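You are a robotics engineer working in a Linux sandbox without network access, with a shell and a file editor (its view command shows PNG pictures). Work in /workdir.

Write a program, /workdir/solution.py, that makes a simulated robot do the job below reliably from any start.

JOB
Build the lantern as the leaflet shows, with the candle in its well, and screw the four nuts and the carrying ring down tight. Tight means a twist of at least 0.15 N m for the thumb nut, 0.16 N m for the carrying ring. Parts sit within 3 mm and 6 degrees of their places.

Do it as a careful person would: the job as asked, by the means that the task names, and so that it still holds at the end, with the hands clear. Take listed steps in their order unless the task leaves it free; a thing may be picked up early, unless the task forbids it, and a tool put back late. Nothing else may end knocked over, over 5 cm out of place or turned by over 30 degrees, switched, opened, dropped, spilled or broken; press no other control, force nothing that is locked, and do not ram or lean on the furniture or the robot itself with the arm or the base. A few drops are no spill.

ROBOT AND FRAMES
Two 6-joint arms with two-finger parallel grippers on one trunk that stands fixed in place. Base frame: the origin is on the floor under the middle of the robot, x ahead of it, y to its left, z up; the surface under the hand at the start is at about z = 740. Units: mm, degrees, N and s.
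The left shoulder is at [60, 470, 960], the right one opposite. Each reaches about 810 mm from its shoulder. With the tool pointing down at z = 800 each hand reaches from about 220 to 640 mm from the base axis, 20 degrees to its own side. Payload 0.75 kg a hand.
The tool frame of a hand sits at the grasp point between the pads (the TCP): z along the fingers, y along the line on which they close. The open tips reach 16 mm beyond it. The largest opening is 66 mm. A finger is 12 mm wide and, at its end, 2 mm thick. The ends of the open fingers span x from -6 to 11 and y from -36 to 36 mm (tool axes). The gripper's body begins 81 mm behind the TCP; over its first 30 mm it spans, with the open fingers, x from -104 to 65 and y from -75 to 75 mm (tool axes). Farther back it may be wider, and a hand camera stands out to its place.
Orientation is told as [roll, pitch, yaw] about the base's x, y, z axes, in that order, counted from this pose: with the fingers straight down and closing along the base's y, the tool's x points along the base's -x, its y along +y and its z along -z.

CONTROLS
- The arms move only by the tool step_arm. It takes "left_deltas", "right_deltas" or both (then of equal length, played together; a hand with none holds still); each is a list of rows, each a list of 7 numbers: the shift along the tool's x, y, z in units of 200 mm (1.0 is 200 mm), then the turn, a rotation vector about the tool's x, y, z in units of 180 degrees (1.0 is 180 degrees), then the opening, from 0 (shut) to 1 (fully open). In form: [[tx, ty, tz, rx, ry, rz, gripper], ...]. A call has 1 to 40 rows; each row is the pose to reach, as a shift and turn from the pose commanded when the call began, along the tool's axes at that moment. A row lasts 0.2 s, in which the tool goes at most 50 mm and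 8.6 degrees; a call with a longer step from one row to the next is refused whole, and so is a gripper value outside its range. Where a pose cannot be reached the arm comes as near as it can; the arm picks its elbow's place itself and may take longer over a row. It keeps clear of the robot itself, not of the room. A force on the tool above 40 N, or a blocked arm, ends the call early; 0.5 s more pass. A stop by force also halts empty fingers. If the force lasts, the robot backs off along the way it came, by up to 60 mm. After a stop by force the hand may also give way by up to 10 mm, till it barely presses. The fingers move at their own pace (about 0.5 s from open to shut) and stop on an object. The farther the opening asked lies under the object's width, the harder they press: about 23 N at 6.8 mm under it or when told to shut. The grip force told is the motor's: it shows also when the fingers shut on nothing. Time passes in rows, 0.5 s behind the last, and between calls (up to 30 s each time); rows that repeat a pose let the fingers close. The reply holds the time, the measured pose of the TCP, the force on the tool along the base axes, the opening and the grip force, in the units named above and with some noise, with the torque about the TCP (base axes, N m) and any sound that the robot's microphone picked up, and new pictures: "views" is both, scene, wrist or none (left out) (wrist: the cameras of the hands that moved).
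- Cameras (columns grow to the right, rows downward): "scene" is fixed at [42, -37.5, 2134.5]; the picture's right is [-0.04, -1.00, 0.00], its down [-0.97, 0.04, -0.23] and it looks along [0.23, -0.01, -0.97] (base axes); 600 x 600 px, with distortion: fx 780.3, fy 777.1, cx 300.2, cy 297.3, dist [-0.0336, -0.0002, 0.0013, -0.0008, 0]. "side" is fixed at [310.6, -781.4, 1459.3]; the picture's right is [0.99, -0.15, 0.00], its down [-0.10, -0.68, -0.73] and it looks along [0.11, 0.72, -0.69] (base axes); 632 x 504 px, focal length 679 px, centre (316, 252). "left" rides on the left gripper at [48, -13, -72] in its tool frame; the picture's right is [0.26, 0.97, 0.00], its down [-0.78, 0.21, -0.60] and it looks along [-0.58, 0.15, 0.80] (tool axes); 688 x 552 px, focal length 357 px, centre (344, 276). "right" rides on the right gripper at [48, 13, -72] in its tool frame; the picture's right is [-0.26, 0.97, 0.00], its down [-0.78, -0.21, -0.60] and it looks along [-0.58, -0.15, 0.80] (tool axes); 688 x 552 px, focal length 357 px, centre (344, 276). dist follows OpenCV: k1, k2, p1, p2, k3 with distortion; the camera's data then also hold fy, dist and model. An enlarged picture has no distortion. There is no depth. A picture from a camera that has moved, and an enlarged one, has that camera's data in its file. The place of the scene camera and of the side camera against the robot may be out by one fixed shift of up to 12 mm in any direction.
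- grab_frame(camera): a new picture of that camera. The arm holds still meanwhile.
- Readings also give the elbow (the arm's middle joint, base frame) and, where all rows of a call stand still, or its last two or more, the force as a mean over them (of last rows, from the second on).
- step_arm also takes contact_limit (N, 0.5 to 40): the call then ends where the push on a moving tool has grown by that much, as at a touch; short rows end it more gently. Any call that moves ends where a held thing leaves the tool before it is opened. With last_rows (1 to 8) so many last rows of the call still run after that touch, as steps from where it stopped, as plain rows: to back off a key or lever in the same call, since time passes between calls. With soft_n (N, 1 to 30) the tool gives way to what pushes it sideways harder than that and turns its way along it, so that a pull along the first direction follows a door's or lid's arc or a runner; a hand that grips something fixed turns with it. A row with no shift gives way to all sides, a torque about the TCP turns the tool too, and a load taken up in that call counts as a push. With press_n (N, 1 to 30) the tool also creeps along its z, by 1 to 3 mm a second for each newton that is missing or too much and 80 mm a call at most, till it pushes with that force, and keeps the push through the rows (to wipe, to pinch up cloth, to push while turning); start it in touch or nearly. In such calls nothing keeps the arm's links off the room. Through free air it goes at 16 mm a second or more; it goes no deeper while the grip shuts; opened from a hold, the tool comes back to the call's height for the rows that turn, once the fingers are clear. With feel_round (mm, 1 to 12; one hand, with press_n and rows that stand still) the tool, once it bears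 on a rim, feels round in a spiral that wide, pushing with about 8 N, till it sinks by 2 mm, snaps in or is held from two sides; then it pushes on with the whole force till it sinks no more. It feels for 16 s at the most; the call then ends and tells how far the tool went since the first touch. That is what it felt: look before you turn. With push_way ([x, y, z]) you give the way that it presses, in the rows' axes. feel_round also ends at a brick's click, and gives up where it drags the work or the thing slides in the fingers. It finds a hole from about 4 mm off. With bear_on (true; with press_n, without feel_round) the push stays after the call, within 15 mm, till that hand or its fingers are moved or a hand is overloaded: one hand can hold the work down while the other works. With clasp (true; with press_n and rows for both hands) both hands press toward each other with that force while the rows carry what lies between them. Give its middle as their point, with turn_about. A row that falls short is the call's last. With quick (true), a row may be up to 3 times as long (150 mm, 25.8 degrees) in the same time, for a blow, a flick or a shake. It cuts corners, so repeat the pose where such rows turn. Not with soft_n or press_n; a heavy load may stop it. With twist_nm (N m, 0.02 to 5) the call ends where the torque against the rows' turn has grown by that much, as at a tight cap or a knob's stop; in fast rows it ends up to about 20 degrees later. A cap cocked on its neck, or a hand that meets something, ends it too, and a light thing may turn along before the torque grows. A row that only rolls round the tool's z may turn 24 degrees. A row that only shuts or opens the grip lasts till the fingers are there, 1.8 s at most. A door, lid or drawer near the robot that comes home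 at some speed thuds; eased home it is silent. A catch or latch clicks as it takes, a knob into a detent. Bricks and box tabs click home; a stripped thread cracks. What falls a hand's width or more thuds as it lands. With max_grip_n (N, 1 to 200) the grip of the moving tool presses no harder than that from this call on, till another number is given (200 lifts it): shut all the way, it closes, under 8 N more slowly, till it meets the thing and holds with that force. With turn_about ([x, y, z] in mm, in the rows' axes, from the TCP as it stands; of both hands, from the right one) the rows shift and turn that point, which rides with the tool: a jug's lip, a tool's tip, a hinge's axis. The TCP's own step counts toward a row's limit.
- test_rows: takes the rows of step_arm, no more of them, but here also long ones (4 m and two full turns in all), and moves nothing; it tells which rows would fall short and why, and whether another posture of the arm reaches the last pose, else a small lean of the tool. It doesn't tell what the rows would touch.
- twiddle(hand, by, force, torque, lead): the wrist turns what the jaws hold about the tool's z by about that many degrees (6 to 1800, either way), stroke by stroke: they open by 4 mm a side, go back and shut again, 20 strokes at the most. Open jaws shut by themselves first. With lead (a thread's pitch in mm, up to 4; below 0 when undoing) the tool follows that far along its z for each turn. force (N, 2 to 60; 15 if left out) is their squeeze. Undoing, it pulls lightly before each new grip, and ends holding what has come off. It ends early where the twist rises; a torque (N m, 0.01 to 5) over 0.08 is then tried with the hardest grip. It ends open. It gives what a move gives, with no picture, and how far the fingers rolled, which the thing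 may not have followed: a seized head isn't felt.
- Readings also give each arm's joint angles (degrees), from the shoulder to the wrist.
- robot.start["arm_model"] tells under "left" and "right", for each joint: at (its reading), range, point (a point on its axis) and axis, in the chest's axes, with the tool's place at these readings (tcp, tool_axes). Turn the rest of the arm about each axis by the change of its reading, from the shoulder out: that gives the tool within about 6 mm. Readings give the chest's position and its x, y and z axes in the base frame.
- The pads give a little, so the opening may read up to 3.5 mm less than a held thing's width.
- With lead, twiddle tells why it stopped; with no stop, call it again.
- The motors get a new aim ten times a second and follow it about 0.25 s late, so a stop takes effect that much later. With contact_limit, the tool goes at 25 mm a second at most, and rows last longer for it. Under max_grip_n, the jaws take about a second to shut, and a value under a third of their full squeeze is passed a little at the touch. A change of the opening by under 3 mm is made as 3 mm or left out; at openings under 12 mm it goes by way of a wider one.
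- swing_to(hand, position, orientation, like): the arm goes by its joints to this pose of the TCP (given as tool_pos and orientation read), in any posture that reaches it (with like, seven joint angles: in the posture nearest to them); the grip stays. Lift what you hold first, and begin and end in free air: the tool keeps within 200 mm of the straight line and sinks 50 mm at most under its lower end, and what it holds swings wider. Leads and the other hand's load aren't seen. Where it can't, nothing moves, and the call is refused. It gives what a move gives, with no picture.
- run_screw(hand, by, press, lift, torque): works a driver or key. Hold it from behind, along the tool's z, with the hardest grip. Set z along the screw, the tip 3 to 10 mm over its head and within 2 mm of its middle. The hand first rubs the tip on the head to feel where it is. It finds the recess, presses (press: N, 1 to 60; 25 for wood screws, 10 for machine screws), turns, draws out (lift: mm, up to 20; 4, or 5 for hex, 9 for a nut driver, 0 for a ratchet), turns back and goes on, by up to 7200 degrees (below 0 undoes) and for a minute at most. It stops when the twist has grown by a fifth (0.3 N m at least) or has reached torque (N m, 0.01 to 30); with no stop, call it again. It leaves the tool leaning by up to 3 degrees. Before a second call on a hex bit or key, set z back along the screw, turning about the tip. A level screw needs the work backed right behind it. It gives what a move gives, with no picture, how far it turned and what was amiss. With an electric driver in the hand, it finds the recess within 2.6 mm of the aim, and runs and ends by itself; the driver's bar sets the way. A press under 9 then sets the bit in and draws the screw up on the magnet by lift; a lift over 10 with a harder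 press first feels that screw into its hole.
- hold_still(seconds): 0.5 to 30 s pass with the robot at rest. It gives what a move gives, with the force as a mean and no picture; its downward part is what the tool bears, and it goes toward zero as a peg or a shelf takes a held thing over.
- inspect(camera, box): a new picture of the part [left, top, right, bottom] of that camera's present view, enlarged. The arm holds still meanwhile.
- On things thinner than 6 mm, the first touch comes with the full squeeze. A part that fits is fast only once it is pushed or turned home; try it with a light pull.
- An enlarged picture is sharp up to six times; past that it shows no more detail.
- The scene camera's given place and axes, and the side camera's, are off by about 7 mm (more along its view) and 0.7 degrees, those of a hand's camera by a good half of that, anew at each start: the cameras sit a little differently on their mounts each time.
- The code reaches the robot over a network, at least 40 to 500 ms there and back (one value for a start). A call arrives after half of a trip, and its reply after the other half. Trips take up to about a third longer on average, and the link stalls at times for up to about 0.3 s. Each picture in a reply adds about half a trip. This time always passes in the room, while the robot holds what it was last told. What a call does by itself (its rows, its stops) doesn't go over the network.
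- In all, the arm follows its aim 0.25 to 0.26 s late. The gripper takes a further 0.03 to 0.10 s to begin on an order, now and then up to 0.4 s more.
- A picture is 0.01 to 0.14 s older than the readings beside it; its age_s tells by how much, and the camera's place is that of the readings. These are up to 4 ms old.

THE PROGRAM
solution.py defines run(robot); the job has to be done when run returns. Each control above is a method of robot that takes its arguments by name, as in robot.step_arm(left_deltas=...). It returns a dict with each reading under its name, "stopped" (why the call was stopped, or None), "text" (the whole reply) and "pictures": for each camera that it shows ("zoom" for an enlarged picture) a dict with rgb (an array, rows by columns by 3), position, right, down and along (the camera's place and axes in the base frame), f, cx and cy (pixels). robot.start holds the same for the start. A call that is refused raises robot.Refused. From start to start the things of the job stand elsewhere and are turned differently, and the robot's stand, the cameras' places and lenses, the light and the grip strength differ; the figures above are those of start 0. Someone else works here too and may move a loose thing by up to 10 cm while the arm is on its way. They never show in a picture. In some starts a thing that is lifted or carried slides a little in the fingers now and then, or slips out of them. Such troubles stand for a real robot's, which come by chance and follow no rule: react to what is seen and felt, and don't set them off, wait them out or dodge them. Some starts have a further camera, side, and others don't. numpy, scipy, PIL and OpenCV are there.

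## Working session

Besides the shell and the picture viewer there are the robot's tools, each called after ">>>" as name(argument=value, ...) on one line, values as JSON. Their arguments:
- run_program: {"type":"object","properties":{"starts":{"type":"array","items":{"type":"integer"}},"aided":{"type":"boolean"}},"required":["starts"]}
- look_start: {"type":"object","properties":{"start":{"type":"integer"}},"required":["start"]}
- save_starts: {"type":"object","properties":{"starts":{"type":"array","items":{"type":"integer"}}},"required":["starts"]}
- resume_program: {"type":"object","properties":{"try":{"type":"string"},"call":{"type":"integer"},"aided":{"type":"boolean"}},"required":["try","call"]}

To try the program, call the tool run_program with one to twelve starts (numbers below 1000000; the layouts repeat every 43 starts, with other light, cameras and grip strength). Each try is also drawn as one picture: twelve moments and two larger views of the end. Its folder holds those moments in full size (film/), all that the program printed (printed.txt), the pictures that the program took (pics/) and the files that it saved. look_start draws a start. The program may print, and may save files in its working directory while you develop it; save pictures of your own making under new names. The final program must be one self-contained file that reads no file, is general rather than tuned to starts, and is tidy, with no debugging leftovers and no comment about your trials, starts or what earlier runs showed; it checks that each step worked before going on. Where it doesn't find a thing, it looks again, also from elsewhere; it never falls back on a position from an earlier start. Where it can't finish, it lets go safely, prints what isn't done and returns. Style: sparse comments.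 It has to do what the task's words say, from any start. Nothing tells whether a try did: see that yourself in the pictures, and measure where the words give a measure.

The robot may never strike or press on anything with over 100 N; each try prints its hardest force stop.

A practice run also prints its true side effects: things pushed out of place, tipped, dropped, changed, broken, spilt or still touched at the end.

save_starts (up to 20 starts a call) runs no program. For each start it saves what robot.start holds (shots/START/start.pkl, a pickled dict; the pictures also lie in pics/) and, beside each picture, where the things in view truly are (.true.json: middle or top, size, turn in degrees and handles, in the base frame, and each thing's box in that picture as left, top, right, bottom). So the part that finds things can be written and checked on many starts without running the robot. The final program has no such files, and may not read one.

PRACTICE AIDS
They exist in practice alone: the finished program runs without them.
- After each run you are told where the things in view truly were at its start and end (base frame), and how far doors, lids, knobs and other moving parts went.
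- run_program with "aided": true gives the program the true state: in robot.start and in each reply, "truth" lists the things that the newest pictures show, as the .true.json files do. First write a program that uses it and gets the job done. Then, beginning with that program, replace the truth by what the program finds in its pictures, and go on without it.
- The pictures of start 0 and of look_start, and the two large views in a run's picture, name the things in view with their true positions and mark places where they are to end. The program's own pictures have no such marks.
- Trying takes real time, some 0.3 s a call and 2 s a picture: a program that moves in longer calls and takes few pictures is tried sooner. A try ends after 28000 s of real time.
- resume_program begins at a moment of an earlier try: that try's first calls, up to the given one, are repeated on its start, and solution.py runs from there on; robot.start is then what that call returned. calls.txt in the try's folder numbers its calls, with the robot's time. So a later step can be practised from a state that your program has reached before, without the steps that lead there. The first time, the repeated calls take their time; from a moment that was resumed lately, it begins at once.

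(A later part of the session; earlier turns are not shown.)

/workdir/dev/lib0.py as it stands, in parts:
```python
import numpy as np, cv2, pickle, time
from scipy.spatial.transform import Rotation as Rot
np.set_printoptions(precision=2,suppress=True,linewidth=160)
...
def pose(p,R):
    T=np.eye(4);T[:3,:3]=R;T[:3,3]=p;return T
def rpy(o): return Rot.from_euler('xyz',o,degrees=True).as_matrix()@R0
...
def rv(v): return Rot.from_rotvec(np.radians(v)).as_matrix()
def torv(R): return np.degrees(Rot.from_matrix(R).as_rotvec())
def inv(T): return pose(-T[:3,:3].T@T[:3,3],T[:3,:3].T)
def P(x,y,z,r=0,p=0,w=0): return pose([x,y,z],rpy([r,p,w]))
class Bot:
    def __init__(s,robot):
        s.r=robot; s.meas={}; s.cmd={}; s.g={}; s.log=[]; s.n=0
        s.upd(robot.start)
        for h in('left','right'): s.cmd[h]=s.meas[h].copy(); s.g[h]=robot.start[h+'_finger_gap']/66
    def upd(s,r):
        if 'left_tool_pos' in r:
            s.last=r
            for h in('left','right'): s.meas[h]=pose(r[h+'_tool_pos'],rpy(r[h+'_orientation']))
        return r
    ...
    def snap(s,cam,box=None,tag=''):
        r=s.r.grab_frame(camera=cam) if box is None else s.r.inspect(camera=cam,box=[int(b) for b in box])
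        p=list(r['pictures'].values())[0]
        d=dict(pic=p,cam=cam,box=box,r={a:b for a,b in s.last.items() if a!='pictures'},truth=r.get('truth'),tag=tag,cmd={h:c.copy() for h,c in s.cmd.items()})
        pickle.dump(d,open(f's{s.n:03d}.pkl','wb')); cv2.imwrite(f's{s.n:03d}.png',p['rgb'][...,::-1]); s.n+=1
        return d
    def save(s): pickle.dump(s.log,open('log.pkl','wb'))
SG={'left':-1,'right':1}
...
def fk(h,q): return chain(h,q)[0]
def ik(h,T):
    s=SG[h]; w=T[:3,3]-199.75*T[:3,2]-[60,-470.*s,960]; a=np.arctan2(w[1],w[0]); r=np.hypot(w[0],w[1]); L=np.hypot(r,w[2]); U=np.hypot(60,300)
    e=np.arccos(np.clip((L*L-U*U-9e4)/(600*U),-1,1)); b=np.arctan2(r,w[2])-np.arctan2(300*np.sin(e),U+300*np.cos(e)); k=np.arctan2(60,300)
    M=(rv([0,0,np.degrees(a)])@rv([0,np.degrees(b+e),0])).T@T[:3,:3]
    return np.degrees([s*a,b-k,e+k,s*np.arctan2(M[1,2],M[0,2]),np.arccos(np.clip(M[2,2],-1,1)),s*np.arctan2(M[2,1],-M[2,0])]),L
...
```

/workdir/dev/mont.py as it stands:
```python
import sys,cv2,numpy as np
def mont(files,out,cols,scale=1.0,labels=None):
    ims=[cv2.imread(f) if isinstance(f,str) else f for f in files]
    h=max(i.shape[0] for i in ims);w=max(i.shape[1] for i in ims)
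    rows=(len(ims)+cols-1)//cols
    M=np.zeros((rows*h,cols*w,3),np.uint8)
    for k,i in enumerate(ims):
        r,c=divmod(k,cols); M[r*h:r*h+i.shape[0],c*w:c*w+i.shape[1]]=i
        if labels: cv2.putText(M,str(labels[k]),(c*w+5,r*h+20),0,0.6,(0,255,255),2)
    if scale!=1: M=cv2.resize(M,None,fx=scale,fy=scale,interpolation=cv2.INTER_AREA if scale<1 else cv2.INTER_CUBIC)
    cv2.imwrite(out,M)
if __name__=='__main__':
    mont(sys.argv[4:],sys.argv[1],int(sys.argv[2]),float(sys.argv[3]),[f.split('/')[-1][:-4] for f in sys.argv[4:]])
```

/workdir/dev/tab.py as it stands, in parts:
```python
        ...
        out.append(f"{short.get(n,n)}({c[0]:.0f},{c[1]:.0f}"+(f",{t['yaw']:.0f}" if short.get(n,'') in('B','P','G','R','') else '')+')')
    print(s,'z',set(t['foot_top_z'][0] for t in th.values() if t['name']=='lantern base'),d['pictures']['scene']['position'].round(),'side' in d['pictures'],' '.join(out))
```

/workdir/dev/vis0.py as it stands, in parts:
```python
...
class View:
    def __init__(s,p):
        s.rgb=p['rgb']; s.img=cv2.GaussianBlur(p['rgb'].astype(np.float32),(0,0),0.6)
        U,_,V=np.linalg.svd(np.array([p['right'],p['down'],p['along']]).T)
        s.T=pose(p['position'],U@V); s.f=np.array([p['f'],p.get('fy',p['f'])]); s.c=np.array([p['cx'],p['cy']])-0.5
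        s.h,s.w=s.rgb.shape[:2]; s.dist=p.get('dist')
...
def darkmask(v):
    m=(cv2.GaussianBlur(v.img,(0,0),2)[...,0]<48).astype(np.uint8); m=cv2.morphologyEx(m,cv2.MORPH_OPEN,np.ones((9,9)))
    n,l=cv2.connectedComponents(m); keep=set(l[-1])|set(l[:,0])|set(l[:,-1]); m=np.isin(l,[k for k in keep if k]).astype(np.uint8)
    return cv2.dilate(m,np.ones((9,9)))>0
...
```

View /workdir/view/a.png

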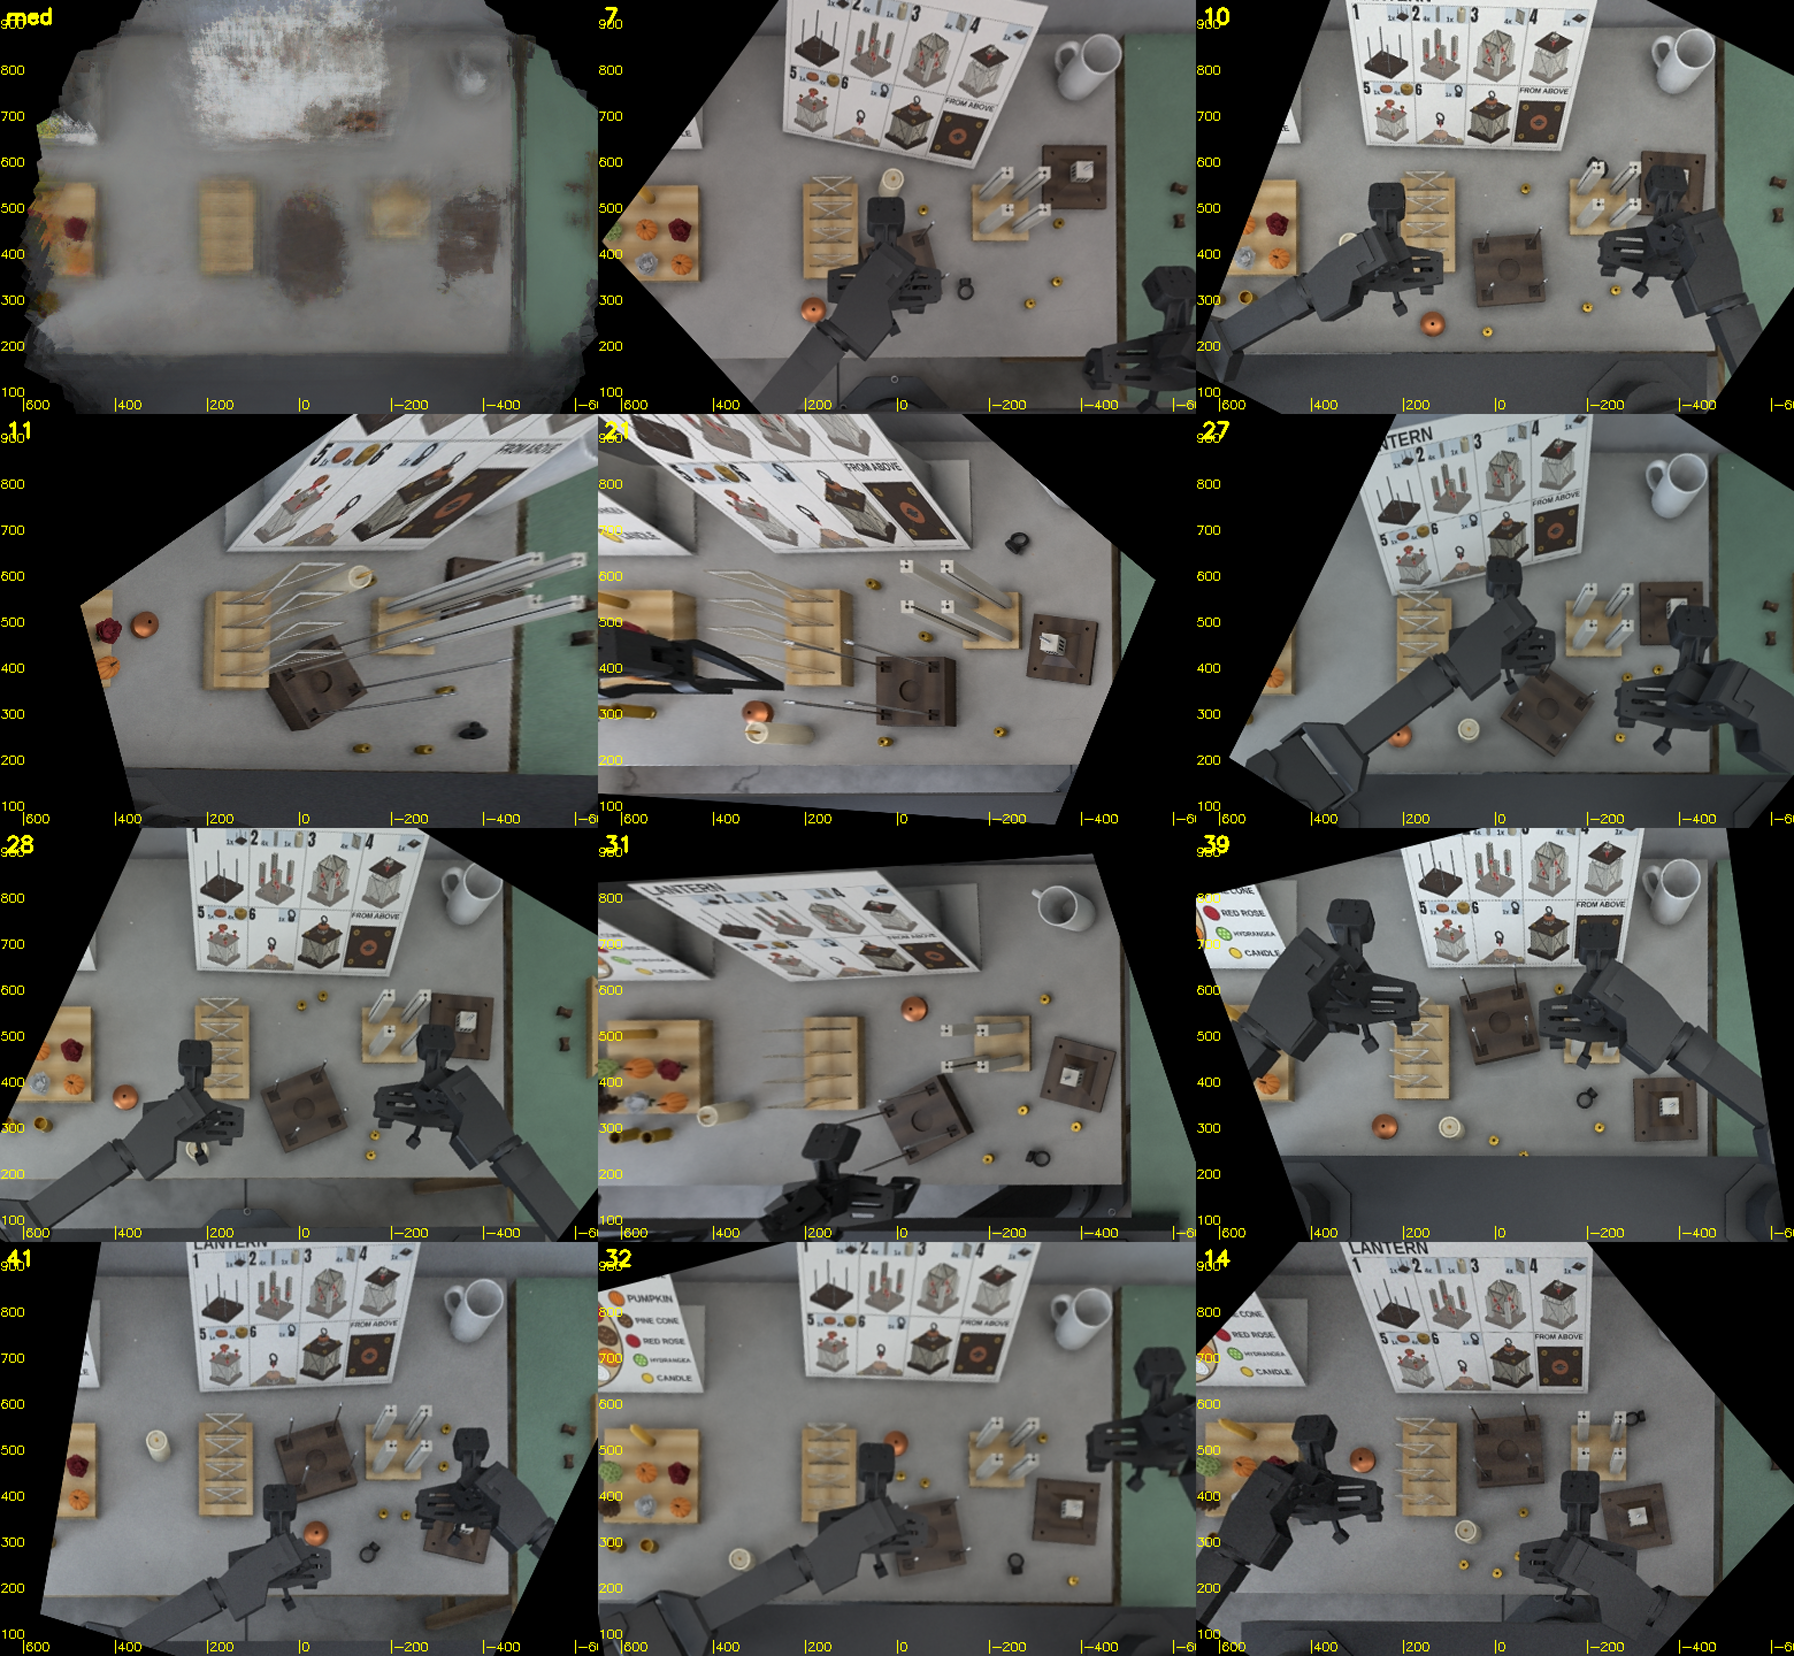

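```bash
cd /workdir; cat >> dev/lib0.py <<'E'
def jgo(b,h,T,g=None,hold=2):
    g=b.g[h] if g is None else g; b.g[h]=g
    q0=ik(h,b.cmd[h])[0]; q1=ik(h,T)[0]; n=1
    while True:
        Ts=[fk(h,q0+(q1-q0)*i/n) for i in range(n+1)]; D=[inv(a)@c for a,c in zip(Ts,Ts[1:])]
        if max(np.linalg.norm(d[:3,3]) for d in D)<40 and max(np.linalg.norm(torv(d[:3,:3])) for d in D)<8: break
        n+=1
    Ts=Ts[1:]+[T]*hold
    while Ts:
        part,Ts=Ts[:20],Ts[20:]
        rows=[[*map(float,d[:3,3]/200),*map(float,torv(d[:3,:3])/180),float(g)] for d in [inv(b.cmd[h])@t for t in part]]
        r=b.upd(b.r.step_arm(**{h+'_deltas':rows})); b.cmd[h]=part[-1]
        if r['stopped']: print(r['stopped'])
    b.log.append(dict(h=h,cmd=T.copy(),r={a:c for a,c in r.items() if a!='pictures'}))
    return r
E
cat > solution.py <<'E'
import sys; sys.path.insert(0,'/workdir/dev')
from lib0 import *
def run(robot):
    b=Bot(robot); rng=np.random.default_rng(1)
    park={'left':P(200,600,1100,0,0,0),'right':P(200,-600,1100)}
    for h in park: jgo(b,h,park[h])
    tr=b.snap('scene')['truth']; c=np.array([t['centre'] for t in tr if 'base' in t['name']][0]); 
    others={'right':np.mean([t['centre'] for t in tr if 'post' in t['name']],0),'left':np.mean([t['centre'] for t in tr if 'pane' in t['name']],0)}
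    for h in park:
        n=0
        while n<22:
            T=pose([rng.uniform(250,520),rng.uniform(-350,350),rng.uniform(990,1080)],rv([*rng.uniform(-40,40,2),0])@rpy([0,0,rng.uniform(-180,180)]))
            q,L=ik(h,T)
            if L>595 or abs(q[5])>160 or not 25<q[4]<120 or abs(q[3])>80: continue
            C=T@pose([48,13*SG[h],-72],np.array([[-.26*SG[h],.97,0],[-.78,-.21*SG[h],-.6],[-.58,-.15*SG[h],.8]]).T)
            tg=(c if n%3 else others[h])*[1,1,0]+[0,0,770]
            p=inv(C)[:3]@[*tg,1]
            if p[2]<0 or abs(p[0]/p[2])>0.35 or not -0.55<p[1]/p[2]<-0.15: continue
            n+=1; jgo(b,h,T); b.snap(h)
        jgo(b,h,park[h])
    b.save()
E
```

```text
(no output)
```

>>> run_program(starts=[1,2,4,5], aided=true)

```text
start 1: the program ran to its end; ended at 249 s after 114 calls; force stops 0; side effects: none; picture: runs/008_start1/film.png
truly, at the start (base frame, mm): lantern base middle [417.0, -21.0, 819.0], turned -111.0 degrees; grooved corner post middle [460.0, -180.0, 810.0], turned -90.0 degrees; lantern pane middle [380.0, 150.0, 803.0], turned -90.0 degrees; grooved corner post middle [530.0, -180.0, 810.0], turned 0.0 degrees; lantern pane middle [430.0, 150.0, 803.0], turned -90.0 degrees; grooved corner post middle [460.0, -250.0, 810.0], turned 0.0 degrees; lantern pane middle [480.0, 150.0, 803.0], turned -90.0 degrees; grooved corner post middle [530.0, -250.0, 810.0], turned 90.0 degrees; lantern pane middle [530.0, 150.0, 803.0], turned -90.0 degrees; flameless pillar candle middle [367.0, 300.0, 778.0], turned -8.0 degrees; lantern roof middle [432.0, -372.0, 774.0], turned -177.0 degrees; copper cowl middle [260.0, 235.0, 748.0], turned -158.0 degrees; thumb nut middle [557.0, -329.0, 746.0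], turned -25.0 degrees; thumb nut middle [598.0, -301.0, 746.0], turned -89.0 degrees; thumb nut middle [381.0, -242.0, 746.0], turned 142.0 degrees; thumb nut middle [278.0, -255.0, 746.0], turned 132.0 degrees
truly, at the end (base frame, mm): lantern base middle [417.0, -21.0, 819.0], turned -111.0 degrees; grooved corner post middle [460.0, -180.0, 810.0], turned -90.0 degrees; lantern pane middle [380.0, 150.0, 803.0], turned -90.0 degrees; grooved corner post middle [530.0, -180.0, 810.0], turned 0.0 degrees; lantern pane middle [430.0, 150.0, 803.0], turned -90.0 degrees; grooved corner post middle [460.0, -250.0, 810.0], turned 0.0 degrees; lantern pane middle [480.0, 150.0, 803.0], turned -90.0 degrees; grooved corner post middle [530.0, -250.0, 810.0], turned 90.0 degrees; lantern pane middle [530.0, 150.0, 803.0], turned -90.0 degrees; flameless pillar candle middle [367.0, 300.0, 778.0], turned -8.0 degrees; lantern roof middle [432.0, -372.0, 774.0], turned -177.0 degrees; copper cowl middle [260.0, 235.0, 748.0], turned -158.0 degrees; thumb nut middle [557.0, -329.0, 746.0], turned -25.0 degrees; thumb nut middle [598.0, -301.0, 746.0], turned -89.0 degrees; thumb nut middle [381.0, -242.0, 746.0], turned 142.0 degrees; thumb nut middle [278.0, -255.0, 746.0], turned 132.0 degrees

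start 2: the program crashed; ended at 0 s after 1 calls; force stops 0; side effects: none; picture: runs/008_start2/film.png
truly, at the start (base frame, mm): lantern base middle [407.0, -23.0, 819.0], turned -85.0 degrees; grooved corner post middle [460.0, -180.0, 810.0], turned -90.0 degrees; lantern pane middle [380.0, 150.0, 803.0], turned -90.0 degrees; grooved corner post middle [530.0, -180.0, 810.0], turned 0.0 degrees; lantern pane middle [430.0, 150.0, 803.0], turned -90.0 degrees; grooved corner post middle [460.0, -250.0, 810.0], turned 0.0 degrees; lantern pane middle [480.0, 150.0, 803.0], turned -90.0 degrees; grooved corner post middle [530.0, -250.0, 810.0], turned 90.0 degrees; lantern pane middle [530.0, 150.0, 803.0], turned -90.0 degrees; flameless pillar candle middle [480.0, 264.0, 778.0], turned -141.0 degrees; lantern roof middle [596.0, -392.0, 774.0], turned -174.0 degrees; copper cowl middle [268.0, -239.0, 748.0], turned 9.0 degrees; thumb nut middle [293.0, -116.0, 746.0], turned 152.0 degrees; thumb nut middle [335.0, -176.0, 746.0], turned -111.0 degrees; thumb nut middle [237.0, -17.0, 746.0], turned -130.0 degrees; thumb nut middle [547.0, 25.0, 746.0], turned -120.0 degrees
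truly, at the end (base frame, mm): lantern base middle [407.0, -23.0, 819.0], turned -85.0 degrees; grooved corner post middle [460.0, -180.0, 810.0], turned -90.0 degrees; lantern pane middle [380.0, 150.0, 803.0], turned -90.0 degrees; grooved corner post middle [530.0, -180.0, 810.0], turned 0.0 degrees; lantern pane middle [430.0, 150.0, 803.0], turned -90.0 degrees; grooved corner post middle [460.0, -250.0, 810.0], turned 0.0 degrees; lantern pane middle [480.0, 150.0, 803.0], turned -90.0 degrees; grooved corner post middle [530.0, -250.0, 810.0], turned 90.0 degrees; lantern pane middle [530.0, 150.0, 803.0], turned -90.0 degrees; flameless pillar candle middle [480.0, 264.0, 778.0], turned -141.0 degrees; lantern roof middle [596.0, -392.0, 774.0], turned -174.0 degrees; copper cowl middle [268.0, -239.0, 748.0], turned 9.0 degrees; thumb nut middle [293.0, -116.0, 746.0], turned 152.0 degrees; thumb nut middle [335.0, -176.0, 746.0], turned -111.0 degrees; thumb nut middle [237.0, -17.0, 746.0], turned -130.0 degrees; thumb nut middle [547.0, 25.0, 746.0], turned -120.0 degrees
Traceback (most recent call last):
  File "solution.py", line 6, in run
    for h in park: jgo(b,h,park[h])
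                   ~~~^^^^^^^^^^^^^
  File "/workdir/dev/lib0.py", line 71, in jgo
    r=b.upd(b.r.step_arm(**{h+'_deltas':rows})); b.cmd[h]=part[-1]
            ~~~~~~~~~~~~^^^^^^^^^^^^^^^^^^^^^^
Refused: 1.0015151515151515 is not a number from 0 to 1

start 4: the program ran to its end; ended at 252 s after 108 calls; force stops 0; side effects: none; picture: runs/008_start4/film.png
truly, at the start (base frame, mm): lantern base middle [471.0, 46.0, 819.0], turned -103.0 degrees; grooved corner post middle [510.0, -130.0, 810.0], turned -90.0 degrees; lantern pane middle [430.0, 200.0, 803.0], turned -90.0 degrees; grooved corner post middle [580.0, -130.0, 810.0], turned 0.0 degrees; lantern pane middle [480.0, 200.0, 803.0], turned -90.0 degrees; grooved corner post middle [510.0, -200.0, 810.0], turned 0.0 degrees; lantern pane middle [530.0, 200.0, 803.0], turned -90.0 degrees; grooved corner post middle [580.0, -200.0, 810.0], turned 90.0 degrees; lantern pane middle [580.0, 200.0, 803.0], turned -90.0 degrees; flameless pillar candle middle [325.0, 113.0, 778.0], turned -75.0 degrees; lantern roof middle [546.0, -322.0, 774.0], turned 169.0 degrees; copper cowl middle [501.0, 366.0, 748.0], turned 105.0 degrees; thumb nut middle [357.0, -293.0, 746.0], turned -114.0 degrees; thumb nut middle [357.0, -91.0, 746.0], turned 64.0 degrees; thumb nut middle [588.0, -12.0, 746.0], turned -159.0 degrees; thumb nut middle [292.0, -141.0, 746.0], turned 89.0 degrees
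truly, at the end (base frame, mm): lantern base middle [471.0, 46.0, 819.0], turned -103.0 degrees; grooved corner post middle [510.0, -130.0, 810.0], turned -90.0 degrees; lantern pane middle [430.0, 200.0, 803.0], turned -90.0 degrees; grooved corner post middle [580.0, -130.0, 810.0], turned 0.0 degrees; lantern pane middle [480.0, 200.0, 803.0], turned -90.0 degrees; grooved corner post middle [510.0, -200.0, 810.0], turned 0.0 degrees; lantern pane middle [530.0, 200.0, 803.0], turned -90.0 degrees; grooved corner post middle [580.0, -200.0, 810.0], turned 90.0 degrees; lantern pane middle [580.0, 200.0, 803.0], turned -90.0 degrees; flameless pillar candle middle [325.0, 113.0, 778.0], turned -75.0 degrees; lantern roof middle [546.0, -322.0, 774.0], turned 169.0 degrees; copper cowl middle [501.0, 366.0, 748.0], turned 105.0 degrees; thumb nut middle [357.0, -293.0, 746.0], turned -114.0 degrees; thumb nut middle [357.0, -91.0, 746.0], turned 64.0 degrees; thumb nut middle [588.0, -12.0, 746.0], turned -159.0 degrees; thumb nut middle [292.0, -141.0, 746.0], turned 89.0 degrees

start 5: the program ran to its end; ended at 203 s after 106 calls; force stops 0; side effects: none; picture: runs/008_start5/film.png
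truly, at the start (base frame, mm): lantern base middle [402.0, -39.0, 819.0], turned 145.0 degrees; grooved corner post middle [410.0, -180.0, 810.0], turned -90.0 degrees; lantern pane middle [330.0, 150.0, 803.0], turned -90.0 degrees; grooved corner post middle [480.0, -180.0, 810.0], turned 0.0 degrees; lantern pane middle [380.0, 150.0, 803.0], turned -90.0 degrees; grooved corner post middle [410.0, -250.0, 810.0], turned 0.0 degrees; lantern pane middle [430.0, 150.0, 803.0], turned -90.0 degrees; grooved corner post middle [480.0, -250.0, 810.0], turned 90.0 degrees; lantern pane middle [480.0, 150.0, 803.0], turned -90.0 degrees; flameless pillar candle middle [241.0, 231.0, 778.0], turned 4.0 degrees; lantern roof middle [263.0, -372.0, 774.0], turned 113.0 degrees; copper cowl middle [239.0, -92.0, 748.0], turned -10.0 degrees; thumb nut middle [556.0, -246.0, 746.0], turned -93.0 degrees; thumb nut middle [428.0, -324.0, 746.0], turned -143.0 degrees; thumb nut middle [342.0, -247.0, 746.0], turned -42.0 degrees; thumb nut middle [588.0, -340.0, 746.0], turned -14.0 degrees
truly, at the end (base frame, mm): lantern base middle [402.0, -39.0, 819.0], turned 145.0 degrees; grooved corner post middle [410.0, -180.0, 810.0], turned -90.0 degrees; lantern pane middle [330.0, 150.0, 803.0], turned -90.0 degrees; grooved corner post middle [480.0, -180.0, 810.0], turned 0.0 degrees; lantern pane middle [380.0, 150.0, 803.0], turned -90.0 degrees; grooved corner post middle [410.0, -250.0, 810.0], turned 0.0 degrees; lantern pane middle [430.0, 150.0, 803.0], turned -90.0 degrees; grooved corner post middle [480.0, -250.0, 810.0], turned 90.0 degrees; lantern pane middle [480.0, 150.0, 803.0], turned -90.0 degrees; flameless pillar candle middle [241.0, 231.0, 778.0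], turned 4.0 degrees; lantern roof middle [263.0, -372.0, 774.0], turned 113.0 degrees; copper cowl middle [239.0, -92.0, 748.0], turned -10.0 degrees; thumb nut middle [556.0, -246.0, 746.0], turned -93.0 degrees; thumb nut middle [428.0, -324.0, 746.0], turned -143.0 degrees; thumb nut middle [342.0, -247.0, 746.0], turned -42.0 degrees; thumb nut middle [588.0, -340.0, 746.0], turned -14.0 degrees
```

```bash
ls /workdir/runs
```

```text
004_start0
005_start0
006_start0
007_start0
008_start1
008_start2
008_start4
008_start5
```

```bash
cd /workdir; sed -i "s#robot.start\[h+'_finger_gap'\]/66#min(1,robot.start[h+'_finger_gap']/66)#" dev/lib0.py
mkdir -p dev/src
cat > dev/src/10_geom.py <<'E'
import time

import cv2
import numpy as np
from scipy.spatial.transform import Rotation

X, Y, Z = np.eye(3)
SIDE = {"left": -1, "right": 1}
TOOL_DOWN = np.diag([-1.0, 1.0, -1.0])
CORNERS = [(1, 1), (-1, 1), (-1, -1), (1, -1)]
UPPER, FORE, HAND = float(np.hypot(60, 300)), 300.0, 199.75
MAX_GAP = 66.0
rng = np.random.default_rng(0)


class Trouble(Exception):
    """A step did not work out."""


# ---------------------------------------------------------------- geometry

def norm(v):
    return np.linalg.norm(v, axis=-1)


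def unit(v):
    v = np.asarray(v, float)
    return v / (norm(v)[..., None] + 1e-12)


def rot(v):
    return cv2.Rodrigues(np.radians(np.asarray(v, float)))[0]


def rotvec(R):
    return np.degrees(Rotation.from_matrix(R[:3, :3]).as_rotvec())


def pose(p=(0, 0, 0), R=None):
    T = np.eye(4)
    T[:3, 3] = p
    if R is not None:
        T[:3, :3] = R
    return T


def flat(x, y, z, yaw=0.0):
    return pose((x, y, z), rot((0, 0, yaw)))


def inv(T):
    return pose(-T[:3, :3].T @ T[:3, 3], T[:3, :3].T)


def apply(T, P):
    return np.asarray(P, float) @ T[:3, :3].T + T[:3, 3]


def shifted(T, d):
    return pose(T[:3, 3] + d, T[:3, :3])


def twist(x):
    return pose(x[:3], rot(x[3:]))


def untwist(T):
    return np.r_[T[:3, 3], rotvec(T)]


def yaw_of(T):
    return np.degrees(np.arctan2(T[1, 0] - T[0, 1], T[0, 0] + T[1, 1]))


def lean_of(T):
    return np.degrees(np.arccos(np.clip(abs(T[2, 2]), 0, 1)))


def wrap(a, period=360):
    return (a + period / 2) % period - period / 2


def heading(deg):
    return np.array([np.cos(np.radians(deg)), np.sin(np.radians(deg)), 0.0])


def skew(v):
    return np.array([[0, -v[2], v[1]], [v[2], 0, -v[0]], [-v[1], v[0], 0]])


def adjoint(T):
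    A = np.zeros((6, 6))
    A[:3, :3] = A[3:, 3:] = T[:3, :3]
    A[:3, 3:] = np.radians(skew(T[:3, 3]) @ T[:3, :3])
    return A


def shoulder(hand):
    return np.array([60.0, -470.0 * SIDE[hand], 960.0])


def chain(hand, q):
    """The tool's pose, and each joint's axis and a point on it."""
    s, start = SIDE[hand], shoulder(hand)
    R1 = rot((0, 0, s * q[0]))
    R2 = R1 @ rot((0, q[1], 0))
    R3 = R2 @ rot((0, q[2], 0))
    R4 = R3 @ rot((0, 0, s * q[3]))
    R5 = R4 @ rot((0, q[4], 0))
    elbow = start + R2 @ (60, 0, 300)
    wrist = elbow + FORE * R3[:, 2]
    axes = np.array([s * Z, R1[:, 1], R1[:, 1], s * R3[:, 2], R4[:, 1], s * R5[:, 2]])
    points = np.array([start, start, elbow, wrist, wrist, wrist])
    return pose(wrist + HAND * R5[:, 2], R5 @ rot((0, 0, s * q[5]))), axes, points


def forward(hand, q):
    return chain(hand, q)[0]


def stretch(hand, T):
    return norm(T[:3, 3] - HAND * T[:3, 2] - shoulder(hand))


def inverse(hand, T, near=None):
    """Joint angles with the elbow up; of the two wrist postures, the one nearest to near."""
    s = SIDE[hand]
    w = T[:3, 3] - HAND * T[:3, 2] - shoulder(hand)
    turn = np.degrees(np.arctan2(w[1], w[0]))
    bend = np.arccos(np.clip((w @ w - UPPER ** 2 - FORE ** 2) / (2 * UPPER * FORE), -1, 1))
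    lift = np.arctan2(np.hypot(w[0], w[1]), w[2]) - np.arctan2(FORE * np.sin(bend), UPPER + FORE * np.cos(bend))
    crook = np.arctan2(60, 300)
    M = (rot((0, 0, turn)) @ rot((0, np.degrees(lift + bend), 0))).T @ T[:3, :3]
    q = np.degrees([np.radians(s * turn), lift - crook, bend + crook, s * np.arctan2(M[1, 2], M[0, 2]),
                    np.arccos(np.clip(M[2, 2], -1, 1)), s * np.arctan2(M[2, 1], -M[2, 0])])
    if near is not None:
        other = np.r_[q[:3], wrap(q[3] + 180), -q[4], wrap(q[5] + 180)]
        if abs(wrap(other - near)).sum() < abs(wrap(q - near)).sum():
            return other
    return q
E
cat > dev/src/30_view.py <<'E'


# ---------------------------------------------------------------- pictures

class View:
    LINEAR = ((np.arange(256) / 255.0) ** 2.2).astype(np.float32)

    def __init__(self, picture):
        self.rgb = np.ascontiguousarray(picture["rgb"])
        self.h, self.w = self.rgb.shape[:2]
        U, _, V = np.linalg.svd(np.array([picture["right"], picture["down"], picture["along"]]).T)
        self.told = pose(picture["position"], U @ V)
        self.f = np.array([picture["f"], picture.get("fy", picture["f"])])
        self.c = np.array([picture["cx"], picture["cy"]]) - 0.5
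        self.dist = picture.get("dist")
        self.linear = cv2.GaussianBlur(self.LINEAR[self.rgb], (0, 0), 0.7)
        self.soft = cv2.GaussianBlur(self.rgb.astype(np.float32), (0, 0), 0.9)
        self.fields = {}

    def pixels(self, P):
        x = P[..., :2] / np.maximum(P[..., 2:], 1e-3)
        if self.dist is not None:
            k1, k2, p1, p2, k3 = self.dist
            a, b = x[..., 0], x[..., 1]
            r = np.minimum(a * a + b * b, 2)
            k = 1 + r * (k1 + r * (k2 + r * k3))
            x = np.stack([a * k + 2 * p1 * a * b + p2 * (r + 2 * a * a),
                          b * k + p1 * (r + 2 * b * b) + 2 * p2 * a * b], -1)
        return x * self.f + self.c

    def inside(self, uv, border=3):
        return ((uv > border) & (uv < (self.w - 1 - border, self.h - 1 - border))).all(-1)

    def lookup(self, image, uv):
        uv = np.asarray(uv)
        u = np.clip(np.rint(uv[..., 0]), 0, self.w - 1).astype(np.intp)
        v = np.clip(np.rint(uv[..., 1]), 0, self.h - 1).astype(np.intp)
        return image[v, u]

    def edge_field(self, blur):
        """Edge directions as doubled-angle vectors, so that clutter cancels when they are blurred."""
        if not self.fields:
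            gx, gy = (cv2.Sobel(self.soft, cv2.CV_32F, a, 1 - a, scale=1 / 8) for a in (1, 0))
            xx, xy, yy = (gx * gx).mean(2), (gx * gy).mean(2), (gy * gy).mean(2)
            self.grain = max(0.35, float(np.sqrt(np.percentile(xx + yy, 40))))
            scale = xx + yy + (3.5 * self.grain + 0.01 * self.soft.mean(2)) ** 2
            self.fields[0] = np.dstack([(xx - yy) / scale, 2 * xy / scale])
        if blur not in self.fields:
            self.fields[blur] = cv2.GaussianBlur(self.fields[0], (0, 0), blur) * max(1.0, 0.6 * blur)
        return self.fields[blur]

    def edges_across(self, uv, normal, reach=5):
        """Offsets and strengths of the edges that cross each normal."""
        self.edge_field(0)
        steps = np.arange(-reach - 1, reach + 1.01, 0.5)
        along = normal[:, ::-1] * (-1, 1)
        strips = []
        for a in (-1.5, 0, 1.5):
            at = ((uv + a * along)[:, None] + steps[None, :, None] * normal[:, None]).astype(np.float32)
            strips.append(cv2.remap(self.linear, at[..., 0], at[..., 1], cv2.INTER_CUBIC,
                                    borderMode=cv2.BORDER_REPLICATE))
        strip = np.maximum(np.mean(strips, 0), 0)
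        slope = norm(strip[:, 3:-1] - strip[:, 1:-3])
        level = 255 * strip ** (1 / 2.2)
        strength = norm(level[:, 3:-1] - level[:, 1:-3])[:, 1:-1] / np.sqrt(3) / self.grain
        a, b, c = slope[:, :-2], slope[:, 1:-1], slope[:, 2:]
        peak = (b >= a) & (b > c) & (strength > 1.8)
        sideways = np.abs(255 * np.maximum(strips[0], 0) ** (1 / 2.2) - 255 * np.maximum(strips[2], 0) ** (1 / 2.2))
        peak &= sideways[:, 3:-3].mean(2) / 3 / self.grain < 0.5 * strength + 0.3
        offset = steps[3:-3] + 0.25 * (a - c) / np.minimum(a - 2 * b + c, -1e-9) * peak
        return offset, np.where(peak, strength / (strength + 4), 0)


class Fit:
    """A shape's pose in a picture, as a twist away from where it was expected."""

    def __init__(self, x, info, hits, count):
        self.x, self.info, self.hits, self.count = x, info, hits, count
        self.share = hits / max(count, 1)


def project_edges(view, T, P, G):
    """Pixels, normals and their change with a twist of the shape, for its edge points P along G."""
    Pc = apply(T, P)
    uv = view.pixels(Pc)
    x, y, z = Pc.T
    D = np.zeros((len(P), 2, 3))
    D[:, 0, 0], D[:, 1, 1] = view.f[0] / z, view.f[1] / z
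    D[:, 0, 2], D[:, 1, 2] = -view.f[0] * x / z ** 2, -view.f[1] * y / z ** 2
    D = D @ T[:3, :3]
    normal = unit(np.einsum("nij,nj->ni", D, G))[:, ::-1] * (1, -1)
    return uv, normal, np.concatenate([D, np.radians(np.cross(P[:, None], D))], 2)


def search(view, T, P, G, cov, tries):
    """Twists, drawn from the prior and annealed, that lay the edge points on edges of the picture."""
    keep = rng.permutation(len(P))[:160]
    uv, normal, J = project_edges(view, T, P[keep], G[keep])
    spread = np.sqrt(np.einsum("nij,jk,nik->", J, cov, J) / len(uv))
    if spread < 1.2:
        return [np.zeros(6)]
    wanted = np.stack([normal[:, 0] ** 2 - normal[:, 1] ** 2, 2 * normal[:, 0] * normal[:, 1]], 1).astype(np.float32)
    prior = np.linalg.inv(cov)
    motion = np.einsum("nij,nik->jk", J, J) / len(uv)
    J = J.reshape(-1, 6).T
    xs = 1.2 * rng.standard_normal((int(tries * np.clip(spread / 8, 0.3, 3)), 6)) @ np.linalg.cholesky(cov).T
    xs[0] = 0
    for blur in [b for b in (8, 5, 3, 3, 2, 2) if b < spread / 3] + [1.5, 1, 1]:
        at = uv + (xs @ J).reshape(len(xs), -1, 2)
        score = (view.lookup(view.edge_field(blur), at) * wanted).sum(2) * view.inside(at, 0)
        score = score.mean(1) - 0.004 * np.einsum("ni,ij,nj->n", xs, prior, xs)
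        order = xs[np.argsort(-score)[:400]]
        best, free = [], np.ones(len(order), bool)
        while free.any() and len(best) < 24:
            best.append(order[free.argmax()])
            d = order - best[-1]
            free &= np.einsum("ni,ij,nj->n", d, motion, d) > (0.8 * blur) ** 2
        step = np.linalg.cholesky(np.linalg.inv(4 * motion / blur ** 2 + 3 * prior))
        counts = np.ceil(tries / 10 / (1 + np.arange(len(best)))).astype(int) + 10
        xs = np.repeat(best, counts, 0)
        xs = np.vstack([best, xs + rng.standard_normal(xs.shape) @ step.T])
    return best[:3] + [np.zeros(6)]


def refine(view, T, edges, cov, x):
    prior = np.linalg.inv(cov)
    for widths in ((2.5, 2, 1.5), (1.5, 1, 1)):
        at = T @ twist(x)
        P, G, group = edges(at)
        if len(P) < 8:
            return Fit(x, np.zeros((6, 6)), 0, len(P))
        uv, normal, J = project_edges(view, at, P, G)
        J = np.einsum("ni,nij->nj", normal, J)
        offset, strength = view.edges_across(uv, normal)
        rows, dx = np.arange(len(P)), np.zeros(6)
        for width in widths:
            miss = offset - (J @ dx)[:, None]
            k = (strength * np.exp(-0.5 * (miss / width) ** 2)).argmax(1)
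            weight = strength[rows, k] / (1 + (miss[rows, k] / (0.6 * width)) ** 2) ** 2
            # the points of one edge share much of their error
            weight /= 0.3 ** 2 + 0.2 ** 2 * np.bincount(group, weight)[group]
            info = J.T @ (weight[:, None] * J)
            dx = np.linalg.solve(info + prior, J.T @ (weight * offset[rows, k]) - prior @ x)
        x = untwist(twist(x) @ twist(dx))
    fit = Fit(x, info, int(((strength[rows, k] > 0.35) & (abs(offset[rows, k] - J @ dx) < 0.9)).sum()), len(P))
    fit.hit = (strength[rows, k] > 0.35) & (abs(offset[rows, k] - J @ dx) < 0.9)
    fit.uv = uv
    fit.surprise = float(x @ prior @ x)
    return fit


def match(view, T, edges, cov, tries=2500):
    """The best fit of a shape expected at T in the camera's frame; edges(T) gives its visible edge points."""
    P, G, _ = edges(T)
    if len(P) < 8:
        return Fit(np.zeros(6), np.zeros((6, 6)), 0, len(P))
    fits = [refine(view, T, edges, cov, x) for x in search(view, T, P, G, cov, tries)]
    return max(fits, key=lambda f: f.hits - 0.3 * f.count - 0.3 * getattr(f, "surprise", 0))
E
cat > dev/src/20_shapes.py <<'E'


# ---------------------------------------------------------------- shapes

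def box(lo, hi):
    return np.array([(x, y, z) for x in (lo[0], hi[0]) for y in (lo[1], hi[1]) for z in (lo[2], hi[2])], float)


def prism(radius, z0, z1, at=(0, 0), top=None, sides=10):
    ring = np.array([heading(a) for a in np.arange(sides) * 360 / sides])
    return np.vstack([ring * radius + (*at, z0), ring * (top or radius) + (*at, z1)])


def square(half, at=(0, 0), depth=None):
    return [(at[0] + a * half, at[1] + b * (depth or half)) for a, b in ((-1, -1), (1, -1), (1, 1), (-1, 1))]


class Solid:
    """A convex hull."""

    def __init__(self, points):
        self.points = np.asarray(points, float)
        planes = np.unique(ConvexHull(self.points).equations.round(6), axis=0)
        self.normals, self.offsets = planes[:, :3], -planes[:, 3]
        self.middle = (self.points.min(0) + self.points.max(0)) / 2
        self.radius = norm(self.points - self.middle).max()

    def hides(self, P, eye, grow=-0.15):
        ray = unit(eye - P)
        rate, room = ray @ self.normals.T, self.offsets + grow - P @ self.normals.T
        t = room / np.where(abs(rate) < 1e-9, 1e-9, rate)
        enter = np.maximum(np.where(rate <= -1e-9, t, -1e9).max(1), 0.8)
        return enter < np.minimum(np.where(rate > -1e-9, t, 1e9).min(1), norm(eye - P))

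    def distance(self, P):
        return (P @ self.normals.T - self.offsets).max(-1)


class Shape:
    """A part as its creases, the outlines of its round pieces, and convex solids."""

    def __init__(self):
        self.creases, self.rounds, self.solids = [], [], []
        self.groups = 0

    def line(self, a, b, face, other=None, step=4.0):
        a, b = np.array(a, float), np.array(b, float)
        n = max(2, round(norm(b - a) / step))
        for t in (np.arange(n) + 0.5) / n:
            self.creases.append([*a + (b - a) * t, *unit(b - a), *face, *(face if other is None else other), self.groups])
        self.groups += 1

    def loop(self, corners, z, face=Z, outer=True, step=4.0):
        for a, b in zip(corners, corners[1:] + corners[:1]):
            out = unit((b[1] - a[1], a[0] - b[0], 0))
            self.line((*a, z), (*b, z), out if face is None else face, out if outer else None, step)

    def circle(self, at, radius, n, face=Z, outer=True):
        for k in range(n):
            out = heading(k * 360 / n)
            first = out if face is None else face
            self.creases.append([*at + radius * out, *np.cross(Z, out), *first, *(out if outer else first),
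                                 self.groups + 4 * k // n])
        self.groups += 4

    def cylinder(self, at, radius, z0, z1, n):
        self.rounds += [[*at, z, *Z, radius, self.groups] for z in np.linspace(z0, z1, n)]
        self.groups += 2

    def block(self, lo, hi, step=4.0, foot=True):
        corners = [(lo[0], lo[1]), (hi[0], lo[1]), (hi[0], hi[1]), (lo[0], hi[1])]
        self.loop(corners, hi[2], step=step)
        if foot:
            self.loop(corners, lo[2], face=-Z, step=2 * step)
        self.solid(box(lo, hi))

    def solid(self, points):
        self.solids.append(Solid(points))

    def done(self):
        self.creases = np.array(self.creases).reshape(-1, 13)
        self.rounds = np.array(self.rounds).reshape(-1, 8)
        self.points = np.vstack([s.points for s in self.solids])
        return self

    def outline(self, eye):
        """Edge points, their directions and their edge numbers, as seen from eye."""
        c = self.creases
        ray = unit(eye - c[:, :3])
        c = c[np.maximum((ray * c[:, 6:9]).sum(1), (ray * c[:, 9:12]).sum(1)) > 0.08]
        P, G, group = [c[:, :3]], [c[:, 3:6]], [c[:, 12]]
        r = self.rounds
        ray = eye - r[:, :3]
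        ray -= (ray * r[:, 3:6]).sum(1, keepdims=True) * r[:, 3:6]
        cos = r[:, 6:7] / (norm(ray)[:, None] + 1e-9)
        ok = cos[:, 0] < 0.8
        r, ray, cos = r[ok], unit(ray[ok]), cos[ok]
        for k, side in enumerate((1, -1)):
            P.append(r[:, :3] + r[:, 6:7] * (cos * ray + side * np.sqrt(1 - cos ** 2) * np.cross(r[:, 3:6], ray)))
            G.append(r[:, 3:6])
            group.append(r[:, 7] + k)
        P, G, group = np.vstack(P), np.vstack(G), np.concatenate(group).astype(int)
        ok = norm(np.cross(unit(eye - P), G)) > 0.12
        return P[ok], G[ok], group[ok]


def base_shape():
    s = Shape()
    s.block((-72, -72, 0), (72, 72, 24))
    s.circle(24 * Z, 23.4, 24, outer=False)
    for a, b in CORNERS:
        at = (50 * a, 50 * b)
        s.loop(square(11.7, at), 24, outer=False, step=5)
        s.cylinder(at, 2.75, 45, 140, 16)
        s.solid(prism(2.7, 24, 157, at, sides=6))
    return s.done()


def post_shape():
    s = Shape()
    w, g, k = 10.87, 2.05, 6.2
    s.loop([(-w, -w), (w, -w), (w, -g), (k, -g), (k, g), (w, g), (w, w), (g, w), (g, k), (-g, k), (-g, w), (-w, w)],
           120, step=2.5)
    s.circle(120 * Z, 3.45, 12, outer=False)
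    s.loop(square(w), 0, face=-Z, step=3)
    for a, b in CORNERS:
        s.line((a * w, b * w, 0), (a * w, b * w, 120), a * X, b * Y, step=6)
    for a in (-g, g):
        s.line((w, a, 0), (w, a, 120), X, step=10)
        s.line((a, w, 0), (a, w, 120), Y, step=10)
    s.solid(box((-w, -w, 0), (w, w, 120)))
    return s.done()


def board_shape():
    s = Shape()
    s.block((-59.8, -59.8, 0), (59.8, 59.8, 10))
    return s.done()


def rack_shape():
    s = Shape()
    s.block((-99.8, -57.9, 0), (99.8, 57.9, 20))
    return s.done()


def roof_shape():
    s = Shape()
    s.block((-68, -68, 0), (68, 68, 8))
    for a, b in CORNERS:
        s.circle(np.array([50 * a, 50 * b, 8.0]), 3.85, 12, outer=False)
    s.block((-16.9, -16.9, 8), (16.9, 16.9, 43.9), step=3, foot=False)
    s.cylinder((0, 0), 3.05, 48, 65, 5)
    s.solid(prism(3, 44, 68, sides=6))
    return s.done()
E
sed -i 's/^from scipy.spatial.transform/from scipy.spatial import ConvexHull\nfrom scipy.spatial.transform/' dev/src/10_geom.py
cat > dev/build.sh <<'E'
#!/bin/bash
cat /workdir/dev/src/*.py > /workdir/dev/sol.py
E
chmod +x dev/build.sh; dev/build.sh
cat > dev/t8.py <<'E'
import sys,json,glob,pickle; sys.path.insert(0,'dev')
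from sol import *
import lib0
from vis0 import darkmask
from mont import mont
np.set_printoptions(precision=2,suppress=True,linewidth=160)
SH=dict(base=base_shape(),post=post_shape(),roof=roof_shape(),rack=rack_shape(),board=board_shape())
def world(tr):
    W=[]
    for t in tr:
        for k in('base','post','roof'):
            if k in t['name']: W.append((SH[k],flat(*t['centre'][:2],t['foot_top_z'][0],t['yaw'])))
    c=np.mean([t['centre'] for t in tr if 'pane' in t['name']],0)
    return W+[(SH['rack'],flat(c[0],c[1],740)),(SH['board'],flat(c[0]+40,c[1]-365,740))]
def combined(v,W,mask):
    def edges(T):
        eye=inv(T)[:3,3]; o=[]
        for k,(s,B) in enumerate(W):
            P,G,g=s.outline(apply(inv(B),eye)); o.append((apply(B,P),G@B[:3,:3].T,g+200*k))
        P,G,g=[np.concatenate(a) for a in zip(*o)]
        Pc=apply(T,P); uv=v.pixels(Pc); ok=(Pc[:,2]>20)&v.inside(uv)&~v.lookup(mask,uv); P,G,g=P[ok],G[ok],g[ok]
        h=np.zeros(len(P),bool)
        for s,B in W:
            for so in s.solids: h|=so.hides(apply(inv(B),P),apply(inv(B),eye))
        return P[~h],G[~h],g[~h]
    return edges
if __name__=='__main__':
  out=[]
  for st in (1,4,5):
    S=[pickle.load(open(f,'rb')) for f in sorted(glob.glob(f'runs/008_start{st}/s0*.pkl'))]; W=world(S[0]['truth']); t0=time.time()
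    for i,s in enumerate(S[1:]):
        v=View(s['pic']); v.img=v.soft; T=inv(v.told); A=adjoint(v.told); cov=A@np.diag(np.array([10,10,10,2.5,2.5,2.5])**2)@A.T
        # about the scene's middle
        c=pose(W[0][1][:3,3]); W2=[(a,inv(c)@B) for a,B in W]; A=adjoint(inv(c)@v.told); cov=A@np.diag(np.array([10,10,10,2.5,2.5,2.5])**2)@A.T
        e=combined(v,W2,darkmask(v)); f=match(v,T@c,e,cov); E=c@inv(T@c@twist(f.x))
        A=adjoint(inv(c)@E)
        out.append(dict(st=st,i=i,h=s['cam'],r=s['r'],told=v.told,E=E,share=f.share,count=f.count,info=A.T@f.info@A))
    print(st,time.time()-t0,[(round(o['share'],2)) for o in out if o['st']==st])
  pickle.dump(out,open('dev/cal.pkl','wb'))
E
python3 dev/t8.py
```

```text
1 19.713537454605103 [0.7, 0.87, 0.88, 0.93, 0.89, 0.89, 0.93, 0.89, 0.88, 0.97, 0.94, 0.83, 0.88, 0.95, 0.87, 0.84, 0.91, 0.9, 0.82, 0.87, 0.77, 0.9, 0.88, 0.89, 0.91, 0.9, 0.89, 0.87, 0.92, 0.86, 0.89, 0.9, 0.89, 0.86, 0.9, 0.92, 0.87, 0.88, 0.87, 0.88, 0.89, 0.9, 0.89, 0.93]
4 18.647467374801636 [0.91, 0.87, 0.83, 0.91, 0.9, 0.92, 0.93, 0.89, 0.94, 0.93, 0.92, 0.84, 0.88, 0.9, 0.9, 0.89, 0.94, 0.85, 0.93, 0.92, 0.92, 0.87, 0.89, 0.92, 0.92, 0.9, 0.9, 0.91, 0.92, 0.92, 0.9, 0.94, 0.92, 0.91, 0.91, 0.88, 0.76, 0.91, 0.92, 0.88, 0.91, 0.89, 0.92, 0.95]
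5 16.83415985107422 [0.78, 0.82, 0.8, 0.87, 0.85, 0.82, 0.84, 0.82, 0.79, 0.87, 0.86, 0.77, 0.77, 0.78, 0.87, 0.82, 0.88, 0.86, 0.89, 0.86, 0.8, 0.88, 0.86, 0.87, 0.73, 0.86, 0.85, 0.89, 0.92, 0.86, 0.87, 0.91, 0.9, 0.91, 0.91, 0.91, 0.71, 0.89, 0.87, 0.85, 0.89, 0.9, 0.86, 0.9]
```

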